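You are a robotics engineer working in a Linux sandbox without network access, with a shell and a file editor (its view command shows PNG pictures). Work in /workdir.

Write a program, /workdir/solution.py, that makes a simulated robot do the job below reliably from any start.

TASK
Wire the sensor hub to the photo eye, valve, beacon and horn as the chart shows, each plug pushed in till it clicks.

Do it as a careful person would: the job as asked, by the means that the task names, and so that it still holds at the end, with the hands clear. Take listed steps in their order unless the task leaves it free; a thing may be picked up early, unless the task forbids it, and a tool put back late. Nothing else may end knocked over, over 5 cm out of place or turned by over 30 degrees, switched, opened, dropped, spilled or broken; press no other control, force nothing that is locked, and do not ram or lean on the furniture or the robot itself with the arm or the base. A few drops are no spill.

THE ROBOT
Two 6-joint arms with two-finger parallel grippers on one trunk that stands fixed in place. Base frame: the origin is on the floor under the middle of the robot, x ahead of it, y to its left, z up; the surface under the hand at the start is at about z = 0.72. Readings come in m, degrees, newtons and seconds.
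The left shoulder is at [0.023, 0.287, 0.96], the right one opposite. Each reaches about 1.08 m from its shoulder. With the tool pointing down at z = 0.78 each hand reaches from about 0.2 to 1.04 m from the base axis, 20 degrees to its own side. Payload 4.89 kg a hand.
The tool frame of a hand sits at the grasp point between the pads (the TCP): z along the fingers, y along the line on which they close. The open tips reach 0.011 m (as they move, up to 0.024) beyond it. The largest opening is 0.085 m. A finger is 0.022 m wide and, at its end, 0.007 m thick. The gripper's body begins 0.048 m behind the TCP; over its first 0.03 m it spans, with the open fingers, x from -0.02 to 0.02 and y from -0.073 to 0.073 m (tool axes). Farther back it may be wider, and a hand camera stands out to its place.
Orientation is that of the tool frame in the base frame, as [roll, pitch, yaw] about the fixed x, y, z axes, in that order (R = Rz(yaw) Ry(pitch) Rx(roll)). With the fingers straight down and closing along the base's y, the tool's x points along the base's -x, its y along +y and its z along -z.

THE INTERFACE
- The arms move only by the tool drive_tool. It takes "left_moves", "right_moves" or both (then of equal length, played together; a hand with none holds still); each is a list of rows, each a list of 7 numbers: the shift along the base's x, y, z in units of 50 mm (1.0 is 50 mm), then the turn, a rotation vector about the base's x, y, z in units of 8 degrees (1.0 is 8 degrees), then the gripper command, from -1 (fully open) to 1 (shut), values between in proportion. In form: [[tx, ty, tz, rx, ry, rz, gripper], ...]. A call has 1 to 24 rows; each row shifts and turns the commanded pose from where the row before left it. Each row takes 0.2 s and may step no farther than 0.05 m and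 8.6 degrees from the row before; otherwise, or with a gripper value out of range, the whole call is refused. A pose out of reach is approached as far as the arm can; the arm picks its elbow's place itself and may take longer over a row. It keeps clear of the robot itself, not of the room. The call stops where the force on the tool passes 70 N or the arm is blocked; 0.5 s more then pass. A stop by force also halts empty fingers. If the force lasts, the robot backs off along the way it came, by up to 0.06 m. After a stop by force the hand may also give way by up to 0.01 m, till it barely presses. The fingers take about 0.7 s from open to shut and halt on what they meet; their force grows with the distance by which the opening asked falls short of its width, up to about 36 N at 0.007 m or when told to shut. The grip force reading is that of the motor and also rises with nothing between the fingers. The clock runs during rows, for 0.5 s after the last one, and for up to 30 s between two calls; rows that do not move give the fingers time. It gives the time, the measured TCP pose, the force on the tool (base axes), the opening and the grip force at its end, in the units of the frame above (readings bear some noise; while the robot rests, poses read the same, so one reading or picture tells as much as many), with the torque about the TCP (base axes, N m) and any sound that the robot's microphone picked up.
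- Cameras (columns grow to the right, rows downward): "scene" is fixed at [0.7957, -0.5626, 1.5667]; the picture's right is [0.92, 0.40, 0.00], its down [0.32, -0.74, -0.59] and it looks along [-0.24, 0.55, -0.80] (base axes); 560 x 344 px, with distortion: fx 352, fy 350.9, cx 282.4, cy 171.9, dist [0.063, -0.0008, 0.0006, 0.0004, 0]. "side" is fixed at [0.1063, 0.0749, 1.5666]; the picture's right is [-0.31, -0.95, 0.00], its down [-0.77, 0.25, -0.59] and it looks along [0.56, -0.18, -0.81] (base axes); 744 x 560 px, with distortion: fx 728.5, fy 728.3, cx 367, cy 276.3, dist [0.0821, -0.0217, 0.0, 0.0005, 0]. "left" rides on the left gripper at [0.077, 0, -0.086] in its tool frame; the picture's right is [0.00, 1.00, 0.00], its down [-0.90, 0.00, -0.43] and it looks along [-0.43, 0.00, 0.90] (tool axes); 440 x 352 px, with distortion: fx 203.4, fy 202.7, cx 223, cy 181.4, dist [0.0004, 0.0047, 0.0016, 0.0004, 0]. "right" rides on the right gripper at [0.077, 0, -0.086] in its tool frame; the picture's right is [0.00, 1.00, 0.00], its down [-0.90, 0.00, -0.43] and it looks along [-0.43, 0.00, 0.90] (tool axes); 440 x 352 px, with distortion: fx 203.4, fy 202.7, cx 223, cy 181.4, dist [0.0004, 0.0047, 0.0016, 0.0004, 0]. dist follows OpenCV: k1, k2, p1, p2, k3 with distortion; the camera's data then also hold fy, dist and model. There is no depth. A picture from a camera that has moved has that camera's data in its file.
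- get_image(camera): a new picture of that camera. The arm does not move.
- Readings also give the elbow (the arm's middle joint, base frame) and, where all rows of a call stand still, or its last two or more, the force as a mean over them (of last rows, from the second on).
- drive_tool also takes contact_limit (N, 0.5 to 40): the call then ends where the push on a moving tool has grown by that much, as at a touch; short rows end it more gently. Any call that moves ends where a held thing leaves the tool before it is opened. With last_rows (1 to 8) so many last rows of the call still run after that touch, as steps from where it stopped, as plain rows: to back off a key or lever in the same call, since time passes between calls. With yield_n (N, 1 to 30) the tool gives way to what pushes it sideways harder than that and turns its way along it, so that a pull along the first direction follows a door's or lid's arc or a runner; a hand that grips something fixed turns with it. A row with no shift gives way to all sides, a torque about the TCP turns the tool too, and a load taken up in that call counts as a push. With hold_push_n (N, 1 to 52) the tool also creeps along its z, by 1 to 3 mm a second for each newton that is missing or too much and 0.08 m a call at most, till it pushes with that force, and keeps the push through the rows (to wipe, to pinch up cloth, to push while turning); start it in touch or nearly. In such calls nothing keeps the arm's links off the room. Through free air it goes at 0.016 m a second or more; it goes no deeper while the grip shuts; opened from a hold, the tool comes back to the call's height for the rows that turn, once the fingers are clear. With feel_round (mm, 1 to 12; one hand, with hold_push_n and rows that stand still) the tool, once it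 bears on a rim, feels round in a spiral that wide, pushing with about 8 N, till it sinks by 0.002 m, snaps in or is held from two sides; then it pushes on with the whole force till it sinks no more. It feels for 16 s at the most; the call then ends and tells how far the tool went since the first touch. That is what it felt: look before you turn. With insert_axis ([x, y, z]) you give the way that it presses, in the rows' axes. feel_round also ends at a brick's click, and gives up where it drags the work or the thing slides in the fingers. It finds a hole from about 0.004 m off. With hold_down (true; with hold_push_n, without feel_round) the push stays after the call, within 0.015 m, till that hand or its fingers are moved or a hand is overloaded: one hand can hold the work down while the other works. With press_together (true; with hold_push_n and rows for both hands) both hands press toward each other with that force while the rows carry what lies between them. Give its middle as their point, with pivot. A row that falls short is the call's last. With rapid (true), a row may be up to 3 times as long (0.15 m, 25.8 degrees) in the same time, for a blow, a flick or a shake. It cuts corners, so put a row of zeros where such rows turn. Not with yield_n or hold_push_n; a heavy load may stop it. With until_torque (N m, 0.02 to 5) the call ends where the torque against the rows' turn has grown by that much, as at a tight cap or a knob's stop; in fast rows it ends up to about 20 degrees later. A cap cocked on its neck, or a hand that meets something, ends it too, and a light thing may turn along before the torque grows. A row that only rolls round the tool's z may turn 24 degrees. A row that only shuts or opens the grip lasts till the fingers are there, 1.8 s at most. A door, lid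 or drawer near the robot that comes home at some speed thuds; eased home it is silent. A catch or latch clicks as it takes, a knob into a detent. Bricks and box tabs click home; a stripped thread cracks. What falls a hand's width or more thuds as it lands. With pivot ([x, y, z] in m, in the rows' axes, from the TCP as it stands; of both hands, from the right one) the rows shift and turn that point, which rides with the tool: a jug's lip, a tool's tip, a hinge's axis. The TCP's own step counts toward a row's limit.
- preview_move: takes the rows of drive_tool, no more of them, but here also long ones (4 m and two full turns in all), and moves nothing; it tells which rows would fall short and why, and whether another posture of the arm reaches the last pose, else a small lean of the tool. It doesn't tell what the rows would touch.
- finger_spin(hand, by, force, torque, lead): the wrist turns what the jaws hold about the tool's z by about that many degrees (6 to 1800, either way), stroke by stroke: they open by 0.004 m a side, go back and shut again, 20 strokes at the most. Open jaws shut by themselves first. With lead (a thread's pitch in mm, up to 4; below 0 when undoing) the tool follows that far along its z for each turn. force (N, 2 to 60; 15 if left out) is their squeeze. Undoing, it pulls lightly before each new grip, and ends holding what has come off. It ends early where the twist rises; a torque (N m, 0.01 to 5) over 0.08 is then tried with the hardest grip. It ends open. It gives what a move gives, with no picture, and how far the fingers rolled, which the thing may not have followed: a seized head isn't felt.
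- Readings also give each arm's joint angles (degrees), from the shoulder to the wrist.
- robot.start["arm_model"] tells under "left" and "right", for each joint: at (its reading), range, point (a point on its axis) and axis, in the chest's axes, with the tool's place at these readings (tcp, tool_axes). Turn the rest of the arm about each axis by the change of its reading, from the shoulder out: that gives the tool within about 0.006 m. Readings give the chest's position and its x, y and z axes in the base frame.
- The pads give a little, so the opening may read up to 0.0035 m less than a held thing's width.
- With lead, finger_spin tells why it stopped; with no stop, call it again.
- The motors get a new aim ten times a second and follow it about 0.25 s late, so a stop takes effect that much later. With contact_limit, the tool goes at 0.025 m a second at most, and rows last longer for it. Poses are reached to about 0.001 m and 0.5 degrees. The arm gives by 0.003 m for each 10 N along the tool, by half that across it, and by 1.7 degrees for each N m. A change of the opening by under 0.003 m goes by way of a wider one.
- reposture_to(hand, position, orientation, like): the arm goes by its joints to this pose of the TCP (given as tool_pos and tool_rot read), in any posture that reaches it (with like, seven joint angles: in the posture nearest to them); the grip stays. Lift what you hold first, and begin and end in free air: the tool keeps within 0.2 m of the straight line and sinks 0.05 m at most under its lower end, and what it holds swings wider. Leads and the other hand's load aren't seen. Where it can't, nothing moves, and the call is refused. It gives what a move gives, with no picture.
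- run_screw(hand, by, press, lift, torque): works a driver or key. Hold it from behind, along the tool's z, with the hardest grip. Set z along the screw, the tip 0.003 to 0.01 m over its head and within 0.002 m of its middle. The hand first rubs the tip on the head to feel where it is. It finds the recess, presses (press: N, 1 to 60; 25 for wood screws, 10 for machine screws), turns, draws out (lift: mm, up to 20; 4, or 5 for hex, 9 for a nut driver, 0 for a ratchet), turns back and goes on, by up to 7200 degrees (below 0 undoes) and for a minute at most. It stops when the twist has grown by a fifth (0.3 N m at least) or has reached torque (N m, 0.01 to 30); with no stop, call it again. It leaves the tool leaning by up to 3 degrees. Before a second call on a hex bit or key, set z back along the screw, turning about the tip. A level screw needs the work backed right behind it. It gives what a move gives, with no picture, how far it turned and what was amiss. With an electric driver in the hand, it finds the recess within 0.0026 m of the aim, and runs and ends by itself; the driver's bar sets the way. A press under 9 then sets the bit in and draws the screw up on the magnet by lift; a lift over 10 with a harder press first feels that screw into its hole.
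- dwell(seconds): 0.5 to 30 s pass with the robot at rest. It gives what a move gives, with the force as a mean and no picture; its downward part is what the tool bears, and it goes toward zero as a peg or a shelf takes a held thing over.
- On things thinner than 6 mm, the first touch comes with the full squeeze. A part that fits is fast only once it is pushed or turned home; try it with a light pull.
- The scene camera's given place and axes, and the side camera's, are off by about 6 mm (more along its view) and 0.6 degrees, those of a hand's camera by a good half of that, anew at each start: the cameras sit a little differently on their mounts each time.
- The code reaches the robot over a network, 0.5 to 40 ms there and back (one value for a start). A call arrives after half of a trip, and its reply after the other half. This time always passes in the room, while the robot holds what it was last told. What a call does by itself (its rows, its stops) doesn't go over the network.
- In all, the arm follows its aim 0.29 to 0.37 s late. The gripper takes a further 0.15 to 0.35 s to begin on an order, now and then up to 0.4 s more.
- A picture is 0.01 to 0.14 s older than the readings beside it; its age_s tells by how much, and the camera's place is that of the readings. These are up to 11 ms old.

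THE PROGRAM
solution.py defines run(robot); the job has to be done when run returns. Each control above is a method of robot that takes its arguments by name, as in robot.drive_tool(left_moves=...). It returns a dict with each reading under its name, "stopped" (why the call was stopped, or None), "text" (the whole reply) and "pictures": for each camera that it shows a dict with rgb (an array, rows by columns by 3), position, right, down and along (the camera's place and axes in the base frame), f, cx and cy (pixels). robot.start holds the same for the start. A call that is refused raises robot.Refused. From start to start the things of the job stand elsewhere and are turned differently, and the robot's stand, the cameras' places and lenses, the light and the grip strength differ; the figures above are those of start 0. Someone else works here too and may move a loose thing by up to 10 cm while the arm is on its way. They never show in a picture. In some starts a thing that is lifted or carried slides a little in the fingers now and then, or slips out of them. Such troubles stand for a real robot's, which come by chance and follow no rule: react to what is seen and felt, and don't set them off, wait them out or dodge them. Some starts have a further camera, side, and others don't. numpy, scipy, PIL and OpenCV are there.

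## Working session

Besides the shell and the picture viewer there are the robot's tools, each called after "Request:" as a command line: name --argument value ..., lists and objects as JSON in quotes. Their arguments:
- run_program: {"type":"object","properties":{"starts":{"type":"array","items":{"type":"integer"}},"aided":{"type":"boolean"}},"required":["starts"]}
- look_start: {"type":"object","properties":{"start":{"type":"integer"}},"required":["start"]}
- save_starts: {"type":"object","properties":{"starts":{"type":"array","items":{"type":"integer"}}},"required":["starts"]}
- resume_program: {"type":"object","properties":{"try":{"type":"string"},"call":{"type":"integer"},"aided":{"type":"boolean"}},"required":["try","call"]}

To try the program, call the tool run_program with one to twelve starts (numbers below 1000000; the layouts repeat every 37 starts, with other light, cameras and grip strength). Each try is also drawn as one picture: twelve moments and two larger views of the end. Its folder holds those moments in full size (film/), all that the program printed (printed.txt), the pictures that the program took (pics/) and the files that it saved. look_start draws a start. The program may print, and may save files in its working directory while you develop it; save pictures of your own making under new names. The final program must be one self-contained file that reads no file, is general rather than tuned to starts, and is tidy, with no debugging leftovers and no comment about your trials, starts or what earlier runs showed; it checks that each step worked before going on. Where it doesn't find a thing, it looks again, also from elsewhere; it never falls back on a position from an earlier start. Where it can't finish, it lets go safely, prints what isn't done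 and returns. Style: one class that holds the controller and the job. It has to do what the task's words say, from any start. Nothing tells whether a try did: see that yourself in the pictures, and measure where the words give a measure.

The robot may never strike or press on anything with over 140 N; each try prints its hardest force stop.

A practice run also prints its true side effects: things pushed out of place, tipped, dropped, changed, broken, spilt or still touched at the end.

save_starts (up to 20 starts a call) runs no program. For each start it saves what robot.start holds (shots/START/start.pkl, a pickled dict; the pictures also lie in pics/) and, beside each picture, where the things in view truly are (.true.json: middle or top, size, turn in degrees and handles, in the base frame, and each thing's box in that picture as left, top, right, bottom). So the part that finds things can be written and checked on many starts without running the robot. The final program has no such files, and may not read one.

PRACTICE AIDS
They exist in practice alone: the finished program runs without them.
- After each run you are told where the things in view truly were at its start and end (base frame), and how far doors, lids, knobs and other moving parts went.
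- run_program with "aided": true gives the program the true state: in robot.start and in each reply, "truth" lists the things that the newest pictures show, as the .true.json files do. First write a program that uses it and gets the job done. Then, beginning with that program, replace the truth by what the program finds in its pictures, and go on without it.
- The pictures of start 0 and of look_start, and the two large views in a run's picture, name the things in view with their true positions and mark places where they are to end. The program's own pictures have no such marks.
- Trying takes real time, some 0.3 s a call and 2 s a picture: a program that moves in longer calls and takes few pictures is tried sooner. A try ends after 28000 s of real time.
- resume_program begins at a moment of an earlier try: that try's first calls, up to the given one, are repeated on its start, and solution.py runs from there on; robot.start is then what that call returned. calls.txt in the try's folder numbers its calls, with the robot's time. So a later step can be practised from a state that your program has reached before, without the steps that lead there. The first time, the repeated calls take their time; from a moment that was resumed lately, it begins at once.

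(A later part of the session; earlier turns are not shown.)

```bash
cd /workdir && cat src/35_seek.py src/40_plan.py
```

```text
    def look_near(self, spot, heading, slopes):
        """A close view of a spot, from as near this heading as the arm and the fittings allow."""
        for swing, slope, distance in product((0, 20, -20, 45, -45, 70, -70, 110, -110),
                                              slopes, (0.185, 0.21, 0.24)):
            axes = attitude(heading + swing, 73 - slope)
            place = spot - distance * direction(heading + swing, -slope) - axes @ CAMERA_IN_TOOL
            if (place[2] > 0.09 and self.arm_margin(place, axes) > 0.012
                    and self.clearance(place, axes) > 0.012):
                break
        else:
            heading, swing, slope, distance = bearing(spot - self.shoulder(self.hand)), 0, 45, 0.32
        view = self.look_at(spot, heading + swing, slope, distance)
        self.add_cues(view)
        return view

    def survey(self, stations):
        """Views of the bench from stations (x, y, heading, slope, distance), the nearer end first."""
        x = self.pose()[0][0]
        views = [self.look_at(np.array([*station[:2], 0]), *station[2:])
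                 for station in sorted(stations, reverse=bool(x > 0))]
        for view in views:
            self.add_cues(view)
        return views

    def loose_in(self, views):
        """The plugs that are not yet seated, by colour."""
        loose = {}
        for colour, sockets in CHART.items():
            wanted = len(set(sockets) - self.wired)
            found = [plug for view in views if wanted for plug in self.plugs_in(view, colour)]
            for plug in found:
                plug.match -= 0.15 * self.tried("look", plug.centre, 0.015)
            loose[colour] = []
            for plug in sorted(found, key=lambda plug: -plug.match):
                if len(loose[colour]) < wanted and plug.match > 0.4 and all(
                        np.linalg.norm(plug.centre - other.centre) > 0.014
                        or abs(wrap(plug.heading - other.heading)) > 40 for other in loose[colour]):
                    loose[colour].append(plug)
        log("survey", [(p.colour, (p.centre[:2] * 1000).round().tolist(), round(p.heading), round(p.match, 2)) for ps in loose.values() for p in ps])  #DBG
        return loose

    def inspect(self, plug):
        """The plug as close views show it, whether two of them agree on it, and those views."""
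        side = 70 * np.sign(wrap(90 - plug.heading) or 1)
        views, sights = [], []
        for swing in (side, 0, -side):
            views.append(self.look_near(plug.centre, plug.heading + swing,
                                        (48, 58, 68) if swing else (68, 58, 48)))
            near = [(np.linalg.norm(other.centre - plug.centre), other, views[-1])
                    for other in self.plugs_in(views[-1], plug.colour)]
            sights += [sight[1:] for sight in sorted(near, key=lambda sight: sight[0])[:1] if sight[0] < 0.04]
            if len(sights) == 2:
                break
        else:
            return (sights[0][0] if sights else plug), False, views
        (first, one), (second, two) = sights
        rays = first.centre - one.position, second.centre - two.position
        steps = np.linalg.lstsq(np.c_[rays[0], -rays[1]], two.position - one.position, rcond=None)[0]
        found = self.fit_plug([one, two], plug.colour, two.position + steps[1] * rays[1], second.heading)
        log("inspect", found.colour, found.centre * 1000, round(found.heading, 1), round(found.pitch, 1), round(found.match, 2))  #DBG
        if found.centre[2] < PLUG_RADIUS + (0.0032 if plug.colour == "white" else 0.0023) and abs(found.pitch) < 8:
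            found = self.fit_plug([one, two], plug.colour, np.append(found.centre[:2], PLUG_RADIUS),
                                  found.heading, spread=(0.02, 0.00002, 0.02))
            log("  flat", found.centre * 1000, round(found.heading, 1), round(found.pitch, 1), round(found.match, 2))  #DBG
        return (found, True, views) if found.match > 0.4 else (second, False, views)

    def covered(self, plug, views):
        """Whether a cable lies across the plug's body."""
        across = np.cross(UP, plug.axis)
        top = lattice(plug.centre + PLUG_RADIUS * UP - 0.012 * plug.axis - 0.003 * across,
                      0.003 * across, 0.001 * plug.axis, 3, 25)
        return all(sample(view, view.cues["cable"], top).max() > 0.5 for view in views)

    def trace(self, cables, plug):
        """Points along the cable behind a plug, 5 mm apart, in a plan of the cables."""
        ridge = cv2.GaussianBlur(cables, (0, 0), 1.5)
        paths = (plug.centre + BOOT_END * plug.axis)[None, None]
        headings, scores = np.array([plug.heading + 180]), np.zeros(1)
        bends = np.array([-15, -8, -3, 0, 3, 8, 15])
        for _ in range(34):
            turned = (headings[:, None] + bends).ravel()
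            angles = np.radians(turned)
            ends = paths[:, -1].repeat(len(bends), axis=0) + 0.005 * np.c_[
                np.cos(angles), np.sin(angles), 0 * angles]
            totals = (scores[:, None] - 0.002 * bends ** 2).ravel() + on_plan(ridge, ends)
            order = np.argsort(-totals)
            keys = np.round(np.c_[ends[order, :2] / 0.001, turned[order] / 4])
            kept = order[np.sort(np.unique(keys, axis=0, return_index=True)[1])[:120]]
            paths = np.concatenate([paths[kept // len(bends)], ends[kept, None]], axis=1)
            headings, scores = turned[kept], totals[kept]
        return paths[0] * [1, 1, 0]

    def lead_of(self, plug, views, others):
        """The cable behind a plug: its path, and plans of all cables and of the room beside it."""
        cables = self.plan_of(views, "cable", 0.003)
        path = self.trace(cables, plug)
        taken = (cables > 0.4).astype(np.uint8)
        draw_on_plan(taken, path, 0.009, 0)
        taken = cv2.morphologyEx(taken, cv2.MORPH_OPEN, np.ones((2, 2), np.uint8))
        for other in others:
            draw_on_plan(taken, other.centre + np.outer([-0.018, 0.022], other.axis), 0.014, 1)
        room = cv2.distanceTransform(1 - taken, cv2.DIST_L2, 5) * PLAN_CELL
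        return SimpleNamespace(path=path, cables=cables, room=room)

    def overhang(self, views):
        """A stand-in plug where a cable runs over an edge of the table, or None."""
        cables = cv2.GaussianBlur(self.plan_of(views, "cable", 0.003), (0, 0), 1)
        corner = np.append(TABLE_CORNER + 0.008, 0)
        best = (0.5, None, None)
        for outward, edge in ((270, lattice(corner, [0.002, 0, 0], 0, 380, 1)[0]),
                              (180, lattice(corner, [0, 0.002, 0], 0, 160, 1)[0])):
            for heading in range(outward - 70, outward + 71, 5):
                stretches = edge[:, None] - np.outer(np.linspace(0, 0.035, 8), direction(heading))
                scores = on_plan(cables, stretches).mean(axis=1)
                if scores.max() > best[0]:
                    best = (scores.max(), edge[scores.argmax()], heading)
        _, spot, heading = best
        if spot is None:
            return None
        return SimpleNamespace(centre=spot - BOOT_END * direction(heading), heading=heading,
                               axis=direction(heading))

    # ---------------------------------------------------------------- planning

    def gap(self, points):
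        """Least distance from points to the fittings and seated plugs, as seen from above."""
        boxes = np.array([box for boxes in FITTINGS.values() for box in boxes]
                         + [(SOCKETS[name] - 0.007, SOCKETS[name] + 0.007, -0.045, 0, 0, 0.037)
                            for name in self.wired])
        boxes[:, 4] = -1
        near = np.all((boxes[:, 0::2] < points.max(axis=0) + 0.03)
                      & (boxes[:, 1::2] > points.min(axis=0) - 0.03), axis=1)
        outside = np.maximum(boxes[near, 0::2] - points[:, None], points[:, None] - boxes[near, 1::2])
        return np.linalg.norm(np.maximum(outside, 0), axis=2).min(initial=0.03)

    def clearance(self, place, axes, opening=PLUG_OPENING):
        return self.gap(place + hand_points(opening) @ axes.T)

    def tip_height(self, place, axes, opening):
        return (place + hand_points(opening) @ axes.T)[:, 2].min()

    def seat_pose(self, socket, offset, lean, rolls=(0, 10, -10, 20, -20, 30, -30)):
        """Tool pose that seats a plug held at this offset and lean, or None."""
        poses = []
        for roll in rolls:
            axes = attitude(90, lean, roll)
            place = self.sockets[socket] - SEATED * INWARD - axes @ offset
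            margin = self.arm_margin(place + 0.005 * INWARD, axes)
            if margin > 0.012 and self.clearance(place, axes) > 0.001:
                poses.append(SimpleNamespace(place=place, axes=axes, roll=roll, margin=margin))
                if margin > 0.03:
                    break
        return max(poses, key=lambda pose: pose.margin, default=None)

    def plug_grip(self, plug, socket, others):
        """Tool pose that takes a plug by its body so that it can be seated, or None."""
        if 2 * self.tried("take", plug.centre, 0.008) > self.tried("draw", plug.centre, 0.008):
            return None
        across = np.cross(UP, plug.axis)
        fingers = plug.centre + np.array([x * plug.axis + y * across for x in (-0.009, 0, 0.009)
                                          for y in (-0.015, 0.015)])
        for other in others:
            spine = other.centre + np.outer(np.linspace(-0.018, 0.02, 9), other.axis)
            if np.linalg.norm((fingers[:, None] - spine)[..., :2], axis=2).min() < 0.010:
                return None
        grips = []
        for lean in (8, 3, 13, 18, 23):
            seat = self.seat_pose(socket, 0.018 * UP, lean)
            for roll in (0, 7, -7, 14, -14) if seat else ():
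                axes = attitude(plug.heading, plug.pitch + lean, roll)
                place = plug.centre - (FINGER_REACH - 0.006) * axes[:, 2]
                short = max(0.001 - self.tip_height(place, axes, PLUG_OPENING), 0)
                place = place - short * axes[:, 2]
                margin = min(self.arm_margin(place, axes), self.arm_margin(place + 0.07 * UP, axes))
                if short < 0.004 and margin > 0.012:
                    gap = self.clearance(place, axes)
                    cost = (short / 0.003 + abs(lean - 8) / 30 + ramp(gap, 0.006, 0.0)
                            + ramp(min(margin, seat.margin), 0.035, 0.012))
                    if gap > 0.002:
                        grips.append(SimpleNamespace(place=place, axes=axes, cost=cost, roll=roll,
                                                     lean=plug.pitch + lean))
        return min(grips, key=lambda grip: grip.cost, default=None)

    def cable_grip(self, lead):
        """Tool pose that takes a cable as near its plug as there is room, or None."""
        options = []
        for index in np.arange(3, len(lead.path) - 3, 0.25):
            first = int(index)
            spot = lead.path[first] + (index - first) * (lead.path[first + 1] - lead.path[first])
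            stretch = lead.path[first - 2:first + 3]
            if on_plan(lead.cables, stretch).mean() < 0.3:
                continue
            cost = (0.005 * index + 0.15 * ramp(on_plan(lead.room, stretch).min(), 0.016, 0.004)
                    + 0.1 * self.tried("cable", spot, 0.012))
            along = bearing(stretch[0] - stretch[-1])
            options += [(cost + 0.001 * (lean + abs(skew)) + 0.0001 * flip, index, spot, along,
                         along + flip + skew, lean)
                        for flip, skew, lean in product((0, 180), (0, 8, -8, 16, -16, 26, -26), (0, 8, 15))]
        best = None
        for cost, index, spot, along, heading, lean in sorted(options, key=lambda option: option[0]):
            if best and cost > best.cost:
                break
            axes = attitude(heading, lean)
            place = spot - (FINGER_REACH - CABLE_RADIUS) * axes[:, 2]
            place[2] -= self.tip_height(place, axes, CABLE_OPENING)
            if min(self.arm_margin(place, axes), self.arm_margin(place + 0.1 * UP, axes)) > 0.008:
                gap = self.clearance(place, axes, CABLE_OPENING)
                cost += 0.08 * ramp(gap, 0.005, 0.002)
                if gap > 0.002 and (best is None or cost < best.cost):
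                    best = SimpleNamespace(place=place, axes=axes, heading=heading, lean=lean, spot=spot,
                                           along=along, lever=0.005 * index - BOOT_END, cost=cost)
        return best

    def trapped_length(self, plug, lead, grip):
        """How much of a lead, from its pin on, must slide to get out from under seated plugs."""
        line = np.vstack([plug.centre + np.outer(np.arange(PIN_END, BOOT_END, -0.005), plug.axis), lead.path])
        line = line[:int((grip.lever + PIN_END) / 0.005)]
        under = [index for index, (x, y, _) in enumerate(line)
                 if y > -0.07 and any(abs(x - SOCKETS[name]) < 0.01 for name in self.wired)]
        return 0.005 * max(under) + 0.01 if under else 0.0

    def free_places(self, plug, root, room):
        """Places and headings where a plug would lie easy to take, the best first.

        Its cable is to come from the root, a point that stays where it is.
        """
        places = lattice([-0.28, -0.24, PLUG_RADIUS], [0.01, 0, 0], [0, 0.01, 0], 55, 15).reshape(-1, 3)
        away = (places - root) * [1, 1, 0]
        length = np.linalg.norm(away, axis=1)
        spines = places[:, None] + (away / np.maximum(length, 1e-6)[:, None])[:, None] * np.linspace(
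            -0.04, 0.035, 6)[:, None]
        shift = np.linalg.norm(places - plug.centre, axis=1)
        slack = np.linalg.norm(plug.centre - root) - length
        cost = (shift + 0.2 * ramp(on_plan(room, spines), 0.028, 0.0).mean(axis=1)
                + 0.1 * ramp(on_plan(room, spines).min(axis=1), 0.022, 0.005)
                + 0.3 * ramp(shift, 0.035, 0.0) + 0.4 * np.maximum(slack - 0.02, 0)
                + 2 * np.maximum(-slack, 0) + 0.001 * abs(wrap(bearing(away) - plug.heading)))
        for name in self.wired.intersection(CHART[plug.colour]):
            span = np.linalg.norm(places - self.sockets[name] + 0.07 * INWARD, axis=1)
            cost += 10 * np.maximum(span - CABLE_LENGTH + 0.03, 0)
        for i in np.argsort(cost)[:400]:
            heading = bearing(away[i])
            axes = attitude(heading, 15)
            place = places[i] - 0.018 * axes[:, 2]
            if (self.arm_margin(place, axes) > 0.02 and self.clearance(place, axes) > 0.012
                    and abs(wrap(heading - bearing(place - self.shoulder(self.hand)))) < 140):
                yield places[i], heading

    def sockets_for(self, plugs, colour):
        """(plug, socket)s for the loose plugs of a lead, such that it ends with no loop in it."""
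        free = sorted(set(CHART[colour]) - self.wired, key=SOCKETS.get)
        if len(plugs) == 2:
            one, two = plugs
            chord = bearing(two.centre - one.centre)
            winding = (self.unwrapped(one.centre, one.heading) - self.unwrapped(two.centre, two.heading)
                       + wrap(two.heading - chord) - wrap(one.heading + 180 - chord))
            return list(zip(plugs, free if winding > 0 else free[::-1]))
        return [(plug, free[0] if plug.axis[0] < 0 else free[-1]) for plug in plugs]

    def next_task(self, loose):
        """The plug to see to next, its socket, the other plugs and whether it is only in the way.

        Leads near the devices come first, since seated plugs would trap them.
        """
        tasks = []
        for colour, ends in loose.items():
            for plug, socket in self.sockets_for(ends, colour):
                others = [other for some in loose.values() for other in some if other is not plug]
                free = self.plug_grip(plug, socket, others) is not None
                cost = (0.6 * self.setbacks[socket] + (0.0 if free else 0.5)
                        - 5.0 * ramp(max(end.centre[1] for end in ends), -0.2, 0.0)
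                        - 1.5 * ramp((plug.centre[:2] - TABLE_CORNER).min(), 0.06, 0.03)
                        - 0.8 * len(self.wired.intersection(CHART[colour]))
                        - 0.3 * sum(np.linalg.norm(end.centre - self.sockets[socket])
                                    for end in ends if end is not plug))
                tasks.append(SimpleNamespace(cost=cost, plug=plug, socket=socket, others=others,
                                             free=free, aside=False))
        tasks.sort(key=lambda task: task.cost)
        for task in tasks[1:] if tasks and tasks[0].free else ():
            x, y, _ = task.plug.centre
            if abs(x - SOCKETS[tasks[0].socket]) < 0.05 and y > -0.07 and self.setbacks[task.socket] < 2:
                task.aside = True
                return task
        return tasks[0] if tasks else None
```

```bash
cd /workdir && cat src/50_act.py src/60_job.py
```

```text
    # ---------------------------------------------------------------- handling

    def let_go(self, opening):
        """Ease off, open the fingers and lift them clear."""
        place, axes = self.pose()
        if np.linalg.norm(self.force()) > 3:
            self.move(place, axes)
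        self.set_opening(opening)
        self.follow([(place - 0.02 * axes[:, 2], axes),
                     (np.append((place - 0.02 * axes[:, 2])[:2], max(place[2] + 0.02, 0.12)), axes)])

    def come_down(self, grip, heading, roll, opening, beyond):
        """Lower the open fingers to a grip, feeling the way; returns how far they stay short."""
        self.set_opening(opening)
        free = grip.place - 0.02 * grip.axes[:, 2]
        low = self.clearance(free, grip.axes, opening) > 0.012 and self.gap(self.pose()[0][None] * [1, 1, 0]) > 0.029
        self.travel(free + 0.035 * UP, heading, grip.lean, roll, over=0.09 if low else 0.125)
        if not self.move(free, grip.axes, contact_limit=5, pace=0.01):
            self.move(grip.place + beyond * grip.axes[:, 2], grip.axes, contact_limit=3, pace=0.003)
        return (grip.place - self.pose()[0]) @ grip.axes[:, 2]

    def take_plug(self, plug, grip, room):
        """Grip a plug; returns its offset and lean in the hand, or None."""
        short = self.come_down(grip, plug.heading, grip.roll, PLUG_OPENING, 0.0)
        place, axes = self.pose()
        depth = FINGER_REACH - (plug.centre - place) @ axes[:, 2]
        log("take", round(short * 1000, 1), round(depth * 1000, 1), round(grip.lean), grip.roll)  #DBG
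        if depth > 0.001:
            self.set_opening(0.0)
            if 0.0115 < self.width() < 0.016:
                place, axes = self.pose()
                axis = plug.axis @ axes
                return SimpleNamespace(colour=plug.colour, offset=(plug.centre - place) @ axes * [1, 0, 1],
                                       lean=np.degrees(np.arctan2(axis[2], -axis[0])))
            log("  width", self.width())  #DBG
        elif depth > -0.004:
            self.nudge(plug, room)
        self.attempts.append((plug.centre, "take"))
        self.let_go(PLUG_OPENING)
        return None

    def nudge(self, plug, room):
        """Cage a plug with fingers that a cable holds up, and slide it to where there is room."""
        place, axes = self.pose()
        place[2] += 0.0008
        across = np.cross(UP, plug.axis)
        beside = lattice(plug.centre - 0.011 * plug.axis - 0.015 * across, 0.03 * across, 0.011 * plug.axis, 2, 3)
        shifts = [step * across for step in (0.014, -0.014, 0.02, -0.02, 0.028, -0.028)
                  if self.clearance(place + step * across, axes) > 0.003
                  and self.arm_margin(place + step * across, axes) > 0.012]
        if shifts:
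            shift = max(shifts, key=lambda shift: np.minimum(on_plan(room, beside + shift), 0.014).mean()
                        - 0.05 * np.linalg.norm(shift))
            log("nudge", shift * 1000)  #DBG
            self.move(place, axes)
            self.set_opening(0.016)
            self.move(place + shift, axes, contact_limit=4, pace=0.004)

    def held_plug(self, hold):  #DBG
        view = self.look()  #DBG
        self.add_cues(view)  #DBG
        place, axes = self.pose()  #DBG
        axis = axes @ direction(180, hold.lean)  #DBG
        line = lattice(place + axes @ hold.offset - 0.045 * axis - 0.001 * axes[:, 1], 0.001 * axes[:, 1], 0.0005 * axis, 3, 90)  #DBG
        cable = sample(view, view.cues["cable"], line).mean(axis=1)  #DBG
        log("held", -45 + 0.5 * np.cumsum(cable - 0.3).argmax(), round(float(cable.max()), 2), self.width())  #DBG

    def carry(self, hold, socket):
        """Bring the held plug before its socket; returns the pose that seats it, or None."""
        seat = self.seat_pose(socket, hold.offset, hold.lean)
        if seat is None:
            return None
        place, axes = self.pose()
        backward = -direction(self.heading())
        nose = place + axes @ hold.offset - np.outer([0.0, BODY_HALF, PIN_END], backward)
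        back = next((step for step in (0.0, 0.015, 0.03) if self.gap(nose + step * backward) > 0.012), 0.045)
        high = 0.08
        poses = [(place + 0.004 * UP + back * backward, axes),
                 (np.append((place + back * backward)[:2], high), axes)]
        if self.follow(poses, contact_limit=6, pace=0.02):
            return None
        if self.travel(seat.place - 0.04 * INWARD + 0.02 * UP, 90, hold.lean, seat.roll, over=high,
                       contact_limit=6):
            return None
        if self.move(seat.place - 0.019 * INWARD, seat.axes, contact_limit=6, pace=0.01, rest=2):
            return None
        return seat if self.width() > 0.0115 else None

    def push_home(self, hold, socket, seat):
        """Push the plug into the socket before it; returns whether it clicked.

        A pin that misses is felt into the hole. If it then sticks, the hand is
        swung about the pin's tip till the plug lies along the socket's axis.
        """
        self.sounds = ""
        self.move(seat.place + 0.007 * INWARD, seat.axes, contact_limit=20, pace=0.002)
        log("pushed", (self.pose()[0] - seat.place) * 1000, self.sounds)  #DBG
        if "snap" not in self.sounds:
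            place, axes = self.pose()
            self.move(place - 0.002 * INWARD, axes)
            self.drive([(np.zeros(3), np.zeros(3))] * 10, hold_push_n=20, feel_round=8,
                       insert_axis=(self.axes @ INWARD).tolist())
            self.aim[self.hand] = self.measured(self.hand)
            log("felt", (self.pose()[0] - seat.place) * 1000, self.sounds)  #DBG
        off = self.pose()[0] - seat.place
        rise = -off @ attitude(90, 0, seat.roll)[:, 2]
        for part in (0.8, 0.4, 1.2) if off[1] > -0.008 else ():
            tilt = np.degrees(np.arctan(part * rise / PIN_END))
            level = self.seat_pose(socket, hold.offset, hold.lean + tilt, [seat.roll])
            if level and "snap" not in self.sounds:
                place = level.place + off * [1, 0, 1] + part * rise * attitude(90, 0, seat.roll)[:, 2]
                self.move(place + (off[1] - 0.002) * INWARD, level.axes, contact_limit=15, pace=0.002)
                self.move(place + 0.007 * INWARD, level.axes, contact_limit=20, pace=0.002)
                log("levelled", round(tilt, 1), (self.pose()[0] - level.place) * 1000, self.sounds)  #DBG
        return "snap" in self.sounds and "pop" not in self.sounds

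    def put_down(self, hold):
        """Lay the held plug on the bench in front of the devices."""
        place, axes = self.pose()
        if self.width() > 0.003:
            if place[1] > -0.09:
                self.move(place - 0.02 * INWARD, axes, contact_limit=8, pace=0.01)
                self.move(np.array([place[0], -0.1, place[2] + 0.01]), axes, contact_limit=8, pace=0.02)
            place, axes = self.pose()
            place[2] -= self.tip_height(place, axes, PLUG_OPENING) - 0.002
            self.move(place, axes, contact_limit=3, pace=0.005)
        self.let_go(PLUG_OPENING)

    def plug_in(self, plug, grip, socket, room):
        """Take a plug and seat it; returns whether it clicked."""
        hold = self.take_plug(plug, grip, room)
        if hold is None:
            return False
        self.held_plug(hold)  #DBG
        seat = self.carry(hold, socket)
        self.held_plug(hold)  #DBG
        if seat and self.push_home(hold, socket, seat):
            self.let_go(PLUG_OPENING)
            self.wired.add(socket)
            return True
        self.put_down(hold)
        return False

    def take_cable(self, grip):
        """Grip a cable; returns whether it is between the fingers."""
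        if self.come_down(grip, grip.heading, 0, CABLE_OPENING, 0.0015) < 0.004:
            self.set_opening(0.0)
        if 0.002 < self.width() < 0.0075:
            return True
        log("  cable width", self.width(), self.pose()[0] * 1000)  #DBG
        self.attempts.append((grip.spot, "cable"))
        self.let_go(CABLE_OPENING)
        return False

    def lay_cable(self, grip, goal=None):
        """Set the held cable down at a pose, or else where the hand is, and let go."""
        place, axes = goal or self.pose()
        self.move(np.append(place[:2], grip.place[2] + 0.004), axes, contact_limit=4, pace=0.01)
        self.let_go(CABLE_OPENING)

    def free_stroke(self, grip, heading, length):
        """How far the hand can go from a cable grip along a heading, just over the table."""
        for stroke in np.arange(0.005, length + 0.005, 0.005):
            place = grip.place + 0.006 * UP + stroke * direction(heading)
            if (self.clearance(place, grip.axes, CABLE_OPENING) < 0.0025
                    or self.arm_margin(place, grip.axes) < 0.005):
                return stroke - 0.005
        return length

    def slide_out(self, grip, length):
        """Pull a cable along the table, so that its plug passes under the seated ones."""
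        strokes = [(self.free_stroke(grip, grip.along + 180 + swing, length), swing) for swing in range(-80, 81, 10)]
        stroke, swing = max(strokes, key=lambda way: way[0] * (1 - abs(way[1]) / 200
                                                               - 0.3 * direction(grip.along + 180 + way[1])[1]))
        log("slide_out", grip.spot * 1000, round(grip.lever * 1000), round(length * 1000), round(stroke * 1000), swing)  #DBG
        if not self.take_cable(grip):
            return False
        place = self.pose()[0] + 0.006 * UP
        stopped = self.follow([(place, grip.axes), (place + stroke * direction(grip.along + 180 + swing), grip.axes)],
                              contact_limit=5, pace=0.01)
        self.lay_cable(grip)
        if stopped or stroke < 0.02:
            self.attempts.append((grip.spot, "cable"))
        return not stopped

    def draw_out(self, plug, lead):
        """Move a plug that can't be taken where it lies into the open, by its cable."""
        self.attempts.append((plug.centre, "draw"))
        grip = self.cable_grip(lead)
        if grip is None:
            log("no cable grip")  #DBG
            return False
        note("draw", cables=lead.cables, path=lead.path, grip=grip)  #DBG
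        trapped = self.trapped_length(plug, lead, grip)
        if trapped:
            return self.slide_out(grip, trapped + 0.03)
        for centre, heading in self.free_places(plug, lead.path[-1], lead.room):
            swing = wrap(heading - grip.along)
            axes = turn("z", swing) @ grip.axes
            goal = centre * [1, 1, 0] - grip.lever * direction(heading) + turn("z", swing) @ (grip.place - grip.spot)
            stroke = 0.4 * grip.lever * direction(heading)
            turned = self.unwrapped(goal, grip.heading + swing) - self.unwrapped(grip.place, grip.heading)
            if (abs(turned) < 150 and self.arm_margin(goal + stroke + 0.1 * UP, axes) > 0.005
                    and min(self.clearance(goal + step, axes, CABLE_OPENING) for step in (0, stroke)) > 0.004):
                break
        else:
            return self.slide_out(grip, 0.08)
        note("draw", cables=lead.cables, path=lead.path, grip=grip, centre=centre, heading=heading, goal=goal)  #DBG
        log("draw_out", grip.spot * 1000, round(grip.heading), grip.lean, round(grip.lever * 1000), "to", centre * 1000, round(heading))  #DBG
        if not self.take_cable(grip):
            return False
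        place = self.pose()[0] + 0.006 * UP
        back = place - self.free_stroke(grip, grip.along + 180, 0.05) * direction(grip.along)
        high = grip.place[2] + np.clip(0.02 + 0.5 * grip.lever, 0.045, 0.1)
        start, end = (np.append(point[:2], high) for point in (back, goal + stroke))
        if min(self.clearance(start + part * (end - start), turn("z", part * swing) @ grip.axes, CABLE_OPENING)
               for part in np.linspace(0, 1, 12)) < 0.003:
            start[2] = end[2] = high = 0.125
        stopped = (self.follow([(point, grip.axes) for point in (place, back, start)], contact_limit=5, pace=0.02)
                   or self.travel(end, grip.heading + swing, grip.lean, over=high, contact_limit=5))
        if stopped:
            self.attempts.append((grip.spot, "cable"))
        self.lay_cable(grip, None if stopped else (goal, axes))
        return not stopped

    def haul_in(self, views, loose):
        """Bring a lead that hangs over the table's edge back onto it; returns whether one was seen."""
        end = self.overhang(views)
        if end is None or any(np.linalg.norm(plug.centre - end.centre) < 0.05
                              for plugs in loose.values() for plug in plugs):
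            return False
        views = views + [self.look_near(end.centre - 0.06 * end.axis, end.heading, (68, 58, 48))]
        lead = self.lead_of(self.overhang(views) or end, views, [])
        grip = self.cable_grip(lead)
        log("haul_in", end.centre * 1000, end.heading, grip and grip.spot * 1000)  #DBG
        if grip is None or not self.take_cable(grip):
            return True
        places = lattice([-0.22, -0.17, grip.place[2]], [0.02, 0, 0], [0, 0.02, 0], 22, 4).reshape(-1, 3)
        root = lead.path[-1]
        goal = max(places, key=lambda place: min(np.linalg.norm(place - end.centre), 0.24)
                   - abs(np.linalg.norm(place - root) - 0.8 * np.linalg.norm(grip.spot - root)))
        poses = [(np.append((grip.place + part * (goal - grip.place))[:2], high), grip.axes)
                 for part, high in ((0.0, 0.04), (0.25, 0.15), (0.6, 0.15), (1.0, 0.07))]
        self.follow(poses, contact_limit=5, pace=0.02)
        self.lay_cable(grip)
        return True

    # ----------------------------------------------------------------- the job

    def find_row(self):
        """Set the bench frame on the row of devices; returns whether it was found."""
        _, origin, heading = max((self.row_in(picture) for picture in self.robot.start["pictures"].values()),
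                                 key=lambda match: match[0])
        if origin is None:
            return False
        self.origin, self.axes = origin, turn("z", heading)
        self.hand = "left"
        self.park()
        self.hand = "right"
        return self.measure_row()

    def unseated(self):
        """The sockets, thought wired, in which a close look shows no plug pushed home."""
        views = [self.look_at(np.array([x, -SEATED, SOCKET_HEIGHT]), 90, 70, 0.21) for x in (0.2, 0.0, -0.2)]
        for view in views:
            self.add_cues(view)
        loose = set()
        for colour, sockets in CHART.items():
            for socket in self.wired.intersection(sockets):
                centre = self.sockets[socket] - SEATED * INWARD
                view = min(views, key=lambda view: abs(view.position[0] - centre[0]))
                plug = self.fit_plug([view], colour, centre, 90, spread=(0.005, 0.0003, 1))
                log("seated", socket, (plug.centre - centre) * 1000, round(plug.heading), round(plug.match, 2))  #DBG
                if plug.match < 0.3 or np.linalg.norm(plug.centre - centre) > 0.004:
                    loose.add(socket)
        return loose

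    def attend(self, task, views):
        """Seat a plug, or else bring it where it can be taken."""
        log("TASK", task.plug.colour, task.socket, "aside" * task.aside, task.plug.centre * 1000)  #DBG
        plug, sure, close = self.inspect(task.plug)
        lead = self.lead_of(plug, views + close, task.others)
        grip = None
        if not sure:
            log("unsure", plug.centre * 1000, round(plug.heading), round(plug.match, 2))  #DBG
            self.attempts.append((task.plug.centre, "look"))
        elif not task.aside and not self.covered(plug, close):
            grip = self.plug_grip(plug, task.socket, task.others)
        if not (self.plug_in(plug, grip, task.socket, lead.room) if grip else self.draw_out(plug, lead)):
            self.setbacks[task.socket] += 1
            log("SETBACK")  #DBG
        elif not grip:
            self.setbacks[task.socket] += 0.25

    def advance(self):
        """Look over the bench and do the next step; returns whether there was one to do."""
        views = []
        for stations in (OVERVIEWS, SEARCH_VIEWS):
            views += self.survey(stations)
            loose = self.loose_in(views)
            if len(self.wired) + sum(map(len, loose.values())) == len(SOCKETS):
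                break
            log("lost")  #DBG
            if self.haul_in(views, loose):
                return True
        task = self.next_task(loose)
        if task:
            self.attend(task, views)
        return task is not None

    def work(self):
        if not self.find_row():
            print("Not done: the hub and its sockets were not found.")
            return
        self.set_opening(PLUG_OPENING)
        for _ in range(30):
            if len(self.wired) == len(SOCKETS):
                self.wired -= self.unseated()
                if len(self.wired) == len(SOCKETS):
                    break
            if not self.advance():
                break
        self.park()
        missing = [name for name in SOCKETS if name not in self.wired]
        print(f"Not done: no plug in {', '.join(missing)}." if missing else "All eight plugs clicked home.")
        summary(self)  #DBG


def run(robot):
    Wiring(robot).work()
```

```bash
cd /workdir && cat sub.py an.py ev.sh vw.py dr.py t_one.py t_dbg.py t_over.py; ls; ls runs | tail -30; cat shots/0/pics/*scene.true.json | head -c 3000
```

```text
def sub(f,*pairs):
    f='/workdir/src/'+f
    s=open(f).read()
    for a,b in pairs:
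        assert s.count(a)==1,(f,a,s.count(a))
        s=s.replace(a,b)
    open(f,'w').write(s)
def replace_def(f,name,new):
    import re
    f='/workdir/src/'+f
    s=open(f).read()
    m=re.search(r'^( *)def %s\('%name,s,re.M); ind=m.group(1)
    n=re.search(r'^%s(def |# ---|@|class )'%ind,s[m.end():],re.M)
    end=m.end()+n.start() if n else len(s)
    open(f,'w').write(s[:m.start()]+new.strip('\n')+'\n\n'+('\n' if not ind else '')+s[end:])
"""compact account of runs: one line per task, anomalies spelled out"""
import sys,re,glob
def account(run):
    k=0; out=[]; cur=None; held=[]
    for line in open(f'runs/{run}/log.txt'):
        w=line.split()
        if not w: continue
        if w[0]=='VIEW': k=int(w[1]); continue
        nums=lambda s:[float(x) for x in re.findall(r'-?\d+\.?\d*',s)]
        if w[0]=='TASK':
            n=nums(line[line.index('['):]); cur=dict(k=k,name=' '.join(line[5:line.index('[')].split()),at=(round(n[0]),round(n[1])),notes=[],odd=False); out.append(cur); held=[]
        elif cur is None: continue
        elif w[0]=='inspect':
            n=nums(line); cur['notes'].append(f'h{n[3]%360:.0f}'); cur['zp']=(n[2],n[4]); cur['flat']=False
        elif w[0]=='flat': cur['flat']=True
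        elif w[0]=='take':
            n=nums(line)
            if not cur['flat']: cur['notes'].append('z%.1f p%.0f'%cur['zp'])
            if n[0]>2: cur['notes'].append(f'depth{n[1]}')
        elif w[0]=='held':
            held.append(nums(line))
            if len(held)==2 and abs(held[1][0]-held[0][0])>2.2: cur['notes'].append(f'SLID{held[0]}{held[1]}'); cur['odd']=True
        elif w[0]=='pushed' and 'snap' in line: cur['notes'].append('ok')
        elif w[0]=='seated':
            n=nums(line[line.index('['):])
            if n[4]<0.55 or abs(n[1]+1.5)>1.6: cur['notes'].append(line.strip()); cur['odd']=True
        elif w[0]=='draw_out':
            n=nums(line); cur['notes'].append(f'draw lever{n[5]:.0f}->({n[6]:.0f},{n[7]:.0f},h{n[9]:.0f})'); cur['odd']=True
        elif w[0]=='drive':
            if 'stopped' in line and 'changed by as' not in line and 'it sank' not in line and 'snap' not in line: cur['notes'].append('STOP<'+line[line.index('stopped')+14:].strip()[:75]+'>'); cur['odd']=True
            h=re.findall(r'heard: ([a-z, ]+)',line)
            if h and h!=['snap']: cur['notes'].append('HEARD '+h[0]); cur['odd']=True
        elif w[0] in('survey','fit','match'): pass
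        else: cur['notes'].append(re.sub(r'\s+',' ',line.strip())[:60]); cur['odd']=True
    print('==',run,len(out),'tasks')
    for t in out:
        if t['odd'] or '-a' in sys.argv: print(f" v{t['k']} {t['name']} {t['at']}:",'; '.join(t['notes']))
for a in sys.argv[1:]:
    if a[0]!='-':
        for r in sorted(glob.glob(f'runs/{a}*' if '_' not in a else f'runs/{a}')): account(r[5:])
#!/bin/bash
# events of a run, with the last view number
awk '/^VIEW/{v=$2;next} /^drive/{ if ($0 ~ /stopped|heard|it sank|felt/) print "      " substr($0,1,110); next} /^(fit|match|survey)/{next} {print "v" v, $0}' /workdir/runs/$1/log.txt | sed "s/(right hand): //; s/the force on the tool changed.*/touch/" | cut -c1-150 | grep -Ev "${2:-zzzz}"
import pickle, numpy as np, cv2, sys
from types import SimpleNamespace
from montage import montage
def loadview(f):
    return SimpleNamespace(**pickle.load(open(f,'rb')))
if __name__=='__main__':
    out,cols,scale=sys.argv[1],int(sys.argv[2]),float(sys.argv[3])
    fs=sys.argv[4:]
    montage([loadview(f).rgb[...,::-1].copy() for f in fs],cols,out,scale,[f.split('/')[-2][4:]+'/'+f.split('/')[-1][4:7] for f in fs])
"""show saved draw_out plans"""
import pickle,sys,numpy as np,cv2
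from off import program
from montage import montage
G=program(); ims=[]
def px(p): return tuple(np.round((np.asarray(p)[:2]-G['PLAN_CORNER'])/G['PLAN_CELL']).astype(int).tolist())
for f in sys.argv[1:]:
    d=pickle.load(open(f,'rb')); im=(np.dstack([d['cables']*0.2,d['cables'],d['cables']])*200).astype(np.uint8)
    for bs in G['FITTINGS'].values():
        for b in bs: cv2.rectangle(im,px((b[0],b[2])),px((b[1],b[3])),(90,90,90),1)
    for p in d['path']: cv2.circle(im,px(p),1,(0,0,255),-1)
    cv2.circle(im,px(d['grip'].spot),7,(255,255,255),1)
    if 'centre' in d: cv2.arrowedLine(im,px(d['centre']),px(d['centre']+0.03*G['direction'](d['heading'])),(0,255,0),2)
    ims.append(im[::-1].copy())
montage(ims,2,'/tmp/b.png',1.0,[f[5:] for f in sys.argv[1:]])
from off import *
import sys
np.set_printoptions(precision=1,suppress=True,linewidth=200)
G=program()
run,col=sys.argv[1],sys.argv[2]
for k in sys.argv[3:]:
    job,v=view_at(G,f'runs/{run}/view{int(k):03d}.pkl'); job.add_cues(v)
    print(k,[(p.centre*1000,round(p.heading),round(p.match,2)) for p in job.plugs_in(v,col)])
from off import *
import sys
from montage import montage
np.set_printoptions(precision=1,suppress=True,linewidth=200)
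G=program(); G['VERBOSE']=True; G['log']=print
run,col=sys.argv[1],sys.argv[2]; ims=[]
for k in sys.argv[3:]:
    job,v=view_at(G,f'runs/{run}/view{int(k):03d}.pkl'); job.add_cues(v)
    print(k,v.position*1000,[(p.centre*1000,round(p.heading),round(p.match,2)) for p in job.plugs_in(v,col)])
    ims+= [v.rgb[...,::-1].copy(),(np.dstack([v.cues['boot'],v.cues['cable']*0.6+0.3*(1-v.known[col]),v.cues[col]])*255).astype(np.uint8)]
montage(ims,2 if len(ims)==2 else 4,'/tmp/a.png',1.0,['']*len(ims))
from off import *
G=program(); vs=[]
for k in (53,54):
    job,v=view_at(G,f'runs/011_start0/view{k:03d}.pkl'); job.add_cues(v); vs.append(v)
e=job.overhang(vs); print(e); lead=job.lead_of(e,vs,[]); print(job.cable_grip(lead))
for s in (1,3,4,6,7,8,9):
    vs=[]
    for k in (7,8):
        job,v=view_at(G,f'runs/011_start{s}/view{k:03d}.pkl'); job.add_cues(v); vs.append(v)
    print(s,job.overhang(vs))
__pycache__
an.py
ba0.py
build.sh
dr.py
ev.sh
lib.py
montage.py
off.py
pics
plan.py
row.py
rows.pkl
rows2.pkl
runs
shots
show.py
solution.py
src
start0
sub.py
t_dbg.py
t_det.py
t_dims.py
t_one.py
t_over.py
t_p2.py
t_pitch.py
t_plan.py
t_white.py
v
vw.py
xbase.py
008_start24
008_start3
008_start31
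008_start35
008_start4
008_start8
009_start2
009_start32
010_start2
010_start23
010_start32
010_start5
011_start0
011_start1
011_start3
011_start4
011_start6
011_start7
011_start8
011_start9
012_start0
012_start12
012_start14
012_start19
012_start20
012_start22
012_start24
012_start31
012_start4
012_start9
{"time_s": 0.0, "things": [{"name": "lead with red plugs", "centre": [0.688, -0.087, 0.724], "corners": [[0.858, -0.186, 0.727], [0.858, -0.186, 0.727], [0.521, 0.016, 0.727], [0.521, 0.016, 0.727]], "top_z": 0.728, "box": [275, 170, 368, 274]}, {"name": "red plug", "centre": [0.503, 0.033, 0.727], "size": [0.014, 0.014, 0.054], "yaw": -133.0, "tilt": 90, "foot_top_z": [0.717, 0.737], "box": [268, 157, 277, 170]}, {"name": "red plug", "centre": [0.877, -0.202, 0.727], "size": [0.014, 0.014, 0.054], "yaw": -130.0, "tilt": 90, "foot_top_z": [0.717, 0.737], "box": [366, 274, 382, 295]}, {"name": "lead with green plugs", "centre": [0.662, -0.129, 0.725], "corners": [[0.798, -0.243, 0.727], [0.796, -0.237, 0.727], [0.587, -0.076, 0.729], [0.507, -0.149, 0.727]], "top_z": 0.729, "box": [247, 199, 338, 285]}, {"name": "green plug", "centre": [0.812, -0.264, 0.727], "size": [0.014, 0.014, 0.054], "yaw": -149.0, "tilt": 90, "foot_top_z": [0.719, 0.735], "box": [335, 285, 345, 308]}, {"name": "green plug", "centre": [0.49, -0.167, 0.727], "size": [0.014, 0.014, 0.054], "yaw": -49.0, "tilt": 89, "foot_top_z": [0.719, 0.736], "box": [228, 210, 248, 219]}, {"name": "lead with white plugs", "centre": [0.637, 0.034, 0.724], "corners": [[0.741, -0.135, 0.729], [0.503, 0.179, 0.727], [0.503, 0.179, 0.727], [0.741, -0.135, 0.729]], "top_z": 0.729, "box": [291, 132, 330, 237]}, {"name": "white plug", "centre": [0.483, 0.194, 0.727], "size": [0.014, 0.014, 0.054], "yaw": 53.0, "tilt": 90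, "foot_top_z": [0.719, 0.735], "box": [283, 122, 293, 133]}, {"name": "white plug", "centre": [0.753, -0.157, 0.728], "size": [0.014, 0.014, 0.054], "yaw": 13.0, "tilt": 88, "foot_top_z": [0.719, 0.737], "box": [327, 237, 334, 258]}, {"name": "lead with blue plugs", "centre": [0.567, -0.125, 0.723], "corners": [[0.687, -0.285, 0.727], [0.444, 0.034, 0.727], [0.444, 0.034, 0.727], [0.687, -0.285, 0.727]], "top_z": 0.727, "box": [255, 158, 288, 282]}, {"name": "blue plug", "centre": [0.702, -0.304, 0.727], "size": [0.014, 0.014, 0.054], "yaw": 55.0, "tilt": 90, "foot_top_z": [0.72, 0.734], "box": [285, 282, 294, 304]}, {"name": "blue plug", "centre": [0.429, 0.053, 0.727], "size": [0.014, 0.014, 0.054], "yaw": 25.0, "tilt": 90, "foot_top_z": [0.72, 0.734], "box": [251, 145, 257, 158]}, {"name": "wiring chart", "centre": [0.819, 0.184, 0.853], "size": [0.42, 0.193, 0.265], "yaw": -44.0, "tilt": 0, "foot_top_z": [0.72, 0.985], "box": [328, 42, 496, 231]}]}
```

View /workdir/start0/pics/000_side.png

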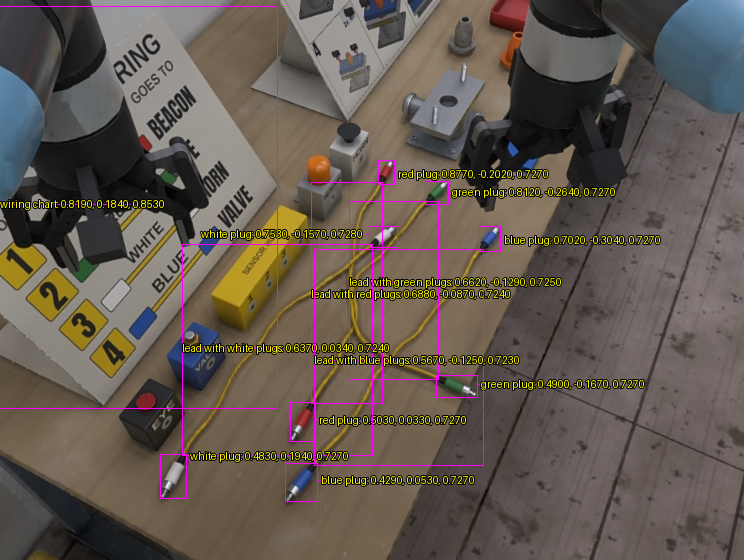

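```bash
cd /workdir && python an.py 012_start24 -a; cat off.py montage.py; ls runs/012_start24 | head -5; ls runs/012_start24 | wc -l; du -sh runs; df -h /workdir | tail -1; nproc
```

```text
== 012_start24 30 tasks
 v8 white horn (282, -12): h11; draw lever80->(260,-100,h-19)
 v12 white horn (268, -118): h318; draw lever38->(230,-170,h-41)
 v16 white port 3 aside (-157, -35): h159; draw lever38->(-120,-110,h-162); cable width 0.0136 [-118.3 -51.3 32.7]; SETBACK
 v20 red port 1 aside (-153, -54): h178; draw lever44->(-140,-120,h-162); cable width 0.0136 [-107.7 -56.8 28.9]; SETBACK
 v24 white port 3 aside (-159, -38): h164; draw lever63->(-140,-120,h-161); cable width 0.0136 [-98. -56.9 28.5]; SETBACK
 v28 red port 1 aside (-152, -56): h177; draw lever69->(-140,-120,h-162)
 v32 blue valve (-242, -138): h182; ok
 v38 blue port 4 (183, -62): h4; ok
 v44 white horn (270, -162): h1; draw lever38->(250,-190,h-12); cable width 0.0141 [ 231.4 -161.4 28.7]; SETBACK
 v48 red beacon (-161, -128): h159; draw lever38->(-90,-100,h155); cable width 0.0142 [-122.5 -139.8 28.7]; SETBACK
 v52 white horn (270, -162): h359; draw lever52->(250,-190,h-12)
 v56 white horn (257, -195): h339; ok
 v62 red beacon (296, -147): h20; ok
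 v68 red port 1 (-133, -124): h172; draw lever43->(-130,-160,h-177); cable width 0.0139 [ -90.4 -129.5 29.3]; SETBACK; lost
 v77 white port 3 (-121, -112): h145; draw lever47->(-80,-100,h161); SETBACK; lost; lost
 v86 white port 3 (-104, -111): h136; z10.7 p-9; depth-7.7; SETBACK; lost
 v95 red port 1 (-124, -122): unsure [-124.3 -120.6 6.8] 160 0.62; draw lever63->(-120,-160,h-180); SETBACK; lost
 v105 green port 2 (297, -255): h352; ok; lost; lost
 v116 green eye (-314, -201): h155; ok; lost; lost
 v127 white port 3 (-103, -115): h134; draw lever59->(-80,-210,h-161); cable width 0.0142 [ -56.9 -155.4 35.9]; SETBACK
 v131 red port 1 (-123, -124): unsure [-122. -122.6 6.7] 154 0.66; draw lever84->(-110,-210,h-163); cable width 0.0144 [ -47. -160. 35.6]; SETBACK; lost
 v141 red port 1 (-422, -69): unsure [-422. -69.1 6.9] 79 0.4; no cable grip; SETBACK; lost; lost
 v151 white port 3 (-103, -112): h134; draw lever85->(-80,-210,h-161); cable width 0.0139 [ -35.1 -164.6 28.3]; SETBACK; lost; lost
 v160 white port 3 (-104, -115): h134; z11.5 p-10; depth-7.3; SETBACK; lost; lost
 v169 white port 3 (-105, -116): h134; draw lever98->(-80,-210,h-160); cable width 0.0089 [ -23.4 -168.9 24.4]; SETBACK; lost; lost
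 v178 white port 3 (-106, -116): h136; draw lever112->(-80,-210,h-160); cable width 0.0142 [ -9.3 -169.2 30.5]; SETBACK; lost; lost
 v187 white port 3 (-106, -116): h136; z11.2 p-9; depth-6.7; SETBACK
 v191 red port 1 (-129, -131): h161; draw lever38->(-120,-210,h-164); cable width 0.0144 [ -92.6 -141.6 35.2]; SETBACK
 v195 red port 1 (-130, -132): h161; draw lever38->(-120,-210,h-163); cable width 0.0144 [ -92.4 -140.8 35.1]; SETBACK
 v199 red port 1 (-131, -132): h161; depth2.6; ok
"""offline access to the program's class"""
import pickle, numpy as np, cv2, glob, re, builtins
from types import SimpleNamespace
def program(parts=None):
    src=''.join(open(f).read() for f in (parts or sorted(glob.glob('src/[0-9]*.py'))))
    G={'VERBOSE':False,'log':lambda *a:None,'keep':lambda *a:None,'note':lambda *a:None}
    exec(compile(src,'prog','exec'),G); return G
def job_at(G,f):
    d=pickle.load(open(f,'rb')); st=d['state']
    s=int(re.search(r'start(\d+)',f).group(1))%37
    start=pickle.load(open(f'shots/{s}/start.pkl','rb'))
    rob=SimpleNamespace(start=start,get_image=lambda camera:{'pictures':{camera:d['picture']}})
    job=G['Wiring'](rob); job.origin=st['origin']; job.axes=st['axes']; job.mount=st['mount']; job.sockets=st['sockets']; job.readings.update(st['readings'])
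    if 'wired' in st: job.wired=set(st['wired'])
    return job
def view_at(G,f):
    job=job_at(G,f); return job,job.look()
import sys,cv2,numpy as np
def montage(files,cols,out,scale=1.0,labels=None):
    ims=[cv2.imread(f) if isinstance(f,str) else f for f in files]
    ims=[cv2.resize(i,None,fx=scale,fy=scale,interpolation=cv2.INTER_CUBIC if scale>1 else cv2.INTER_AREA) for i in ims]
    h=max(i.shape[0] for i in ims); w=max(i.shape[1] for i in ims)
    rows=(len(ims)+cols-1)//cols
    M=np.zeros((rows*h,cols*w,3),np.uint8)
    for k,i in enumerate(ims):
        r,c=divmod(k,cols)
        M[r*h:r*h+i.shape[0],c*w:c*w+i.shape[1]]=i
        if labels: cv2.putText(M,str(labels[k]),(c*w+3,r*h+16),0,0.55,(0,255,255),2)
    cv2.imwrite(out,M)
if __name__=='__main__':
    out,cols,scale=sys.argv[1],int(sys.argv[2]),float(sys.argv[3])
    fs=sys.argv[4:]
    montage(fs,cols,out,scale,[f.split('/')[-1] if not f.startswith('shots') else f.split('/')[1] for f in fs])
calls.txt
draw010.pkl
draw014.pkl
draw018.pkl
draw022.pkl
229
2.4G	runs
/dev/vda        252G  3.9G   78G   5% /
2
```

```bash
cd /workdir && python vw.py /tmp/a.png 3 1.3 runs/012_start24/view{007,018,034,070,079,129}.pkl
```

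```text
(no output)
```

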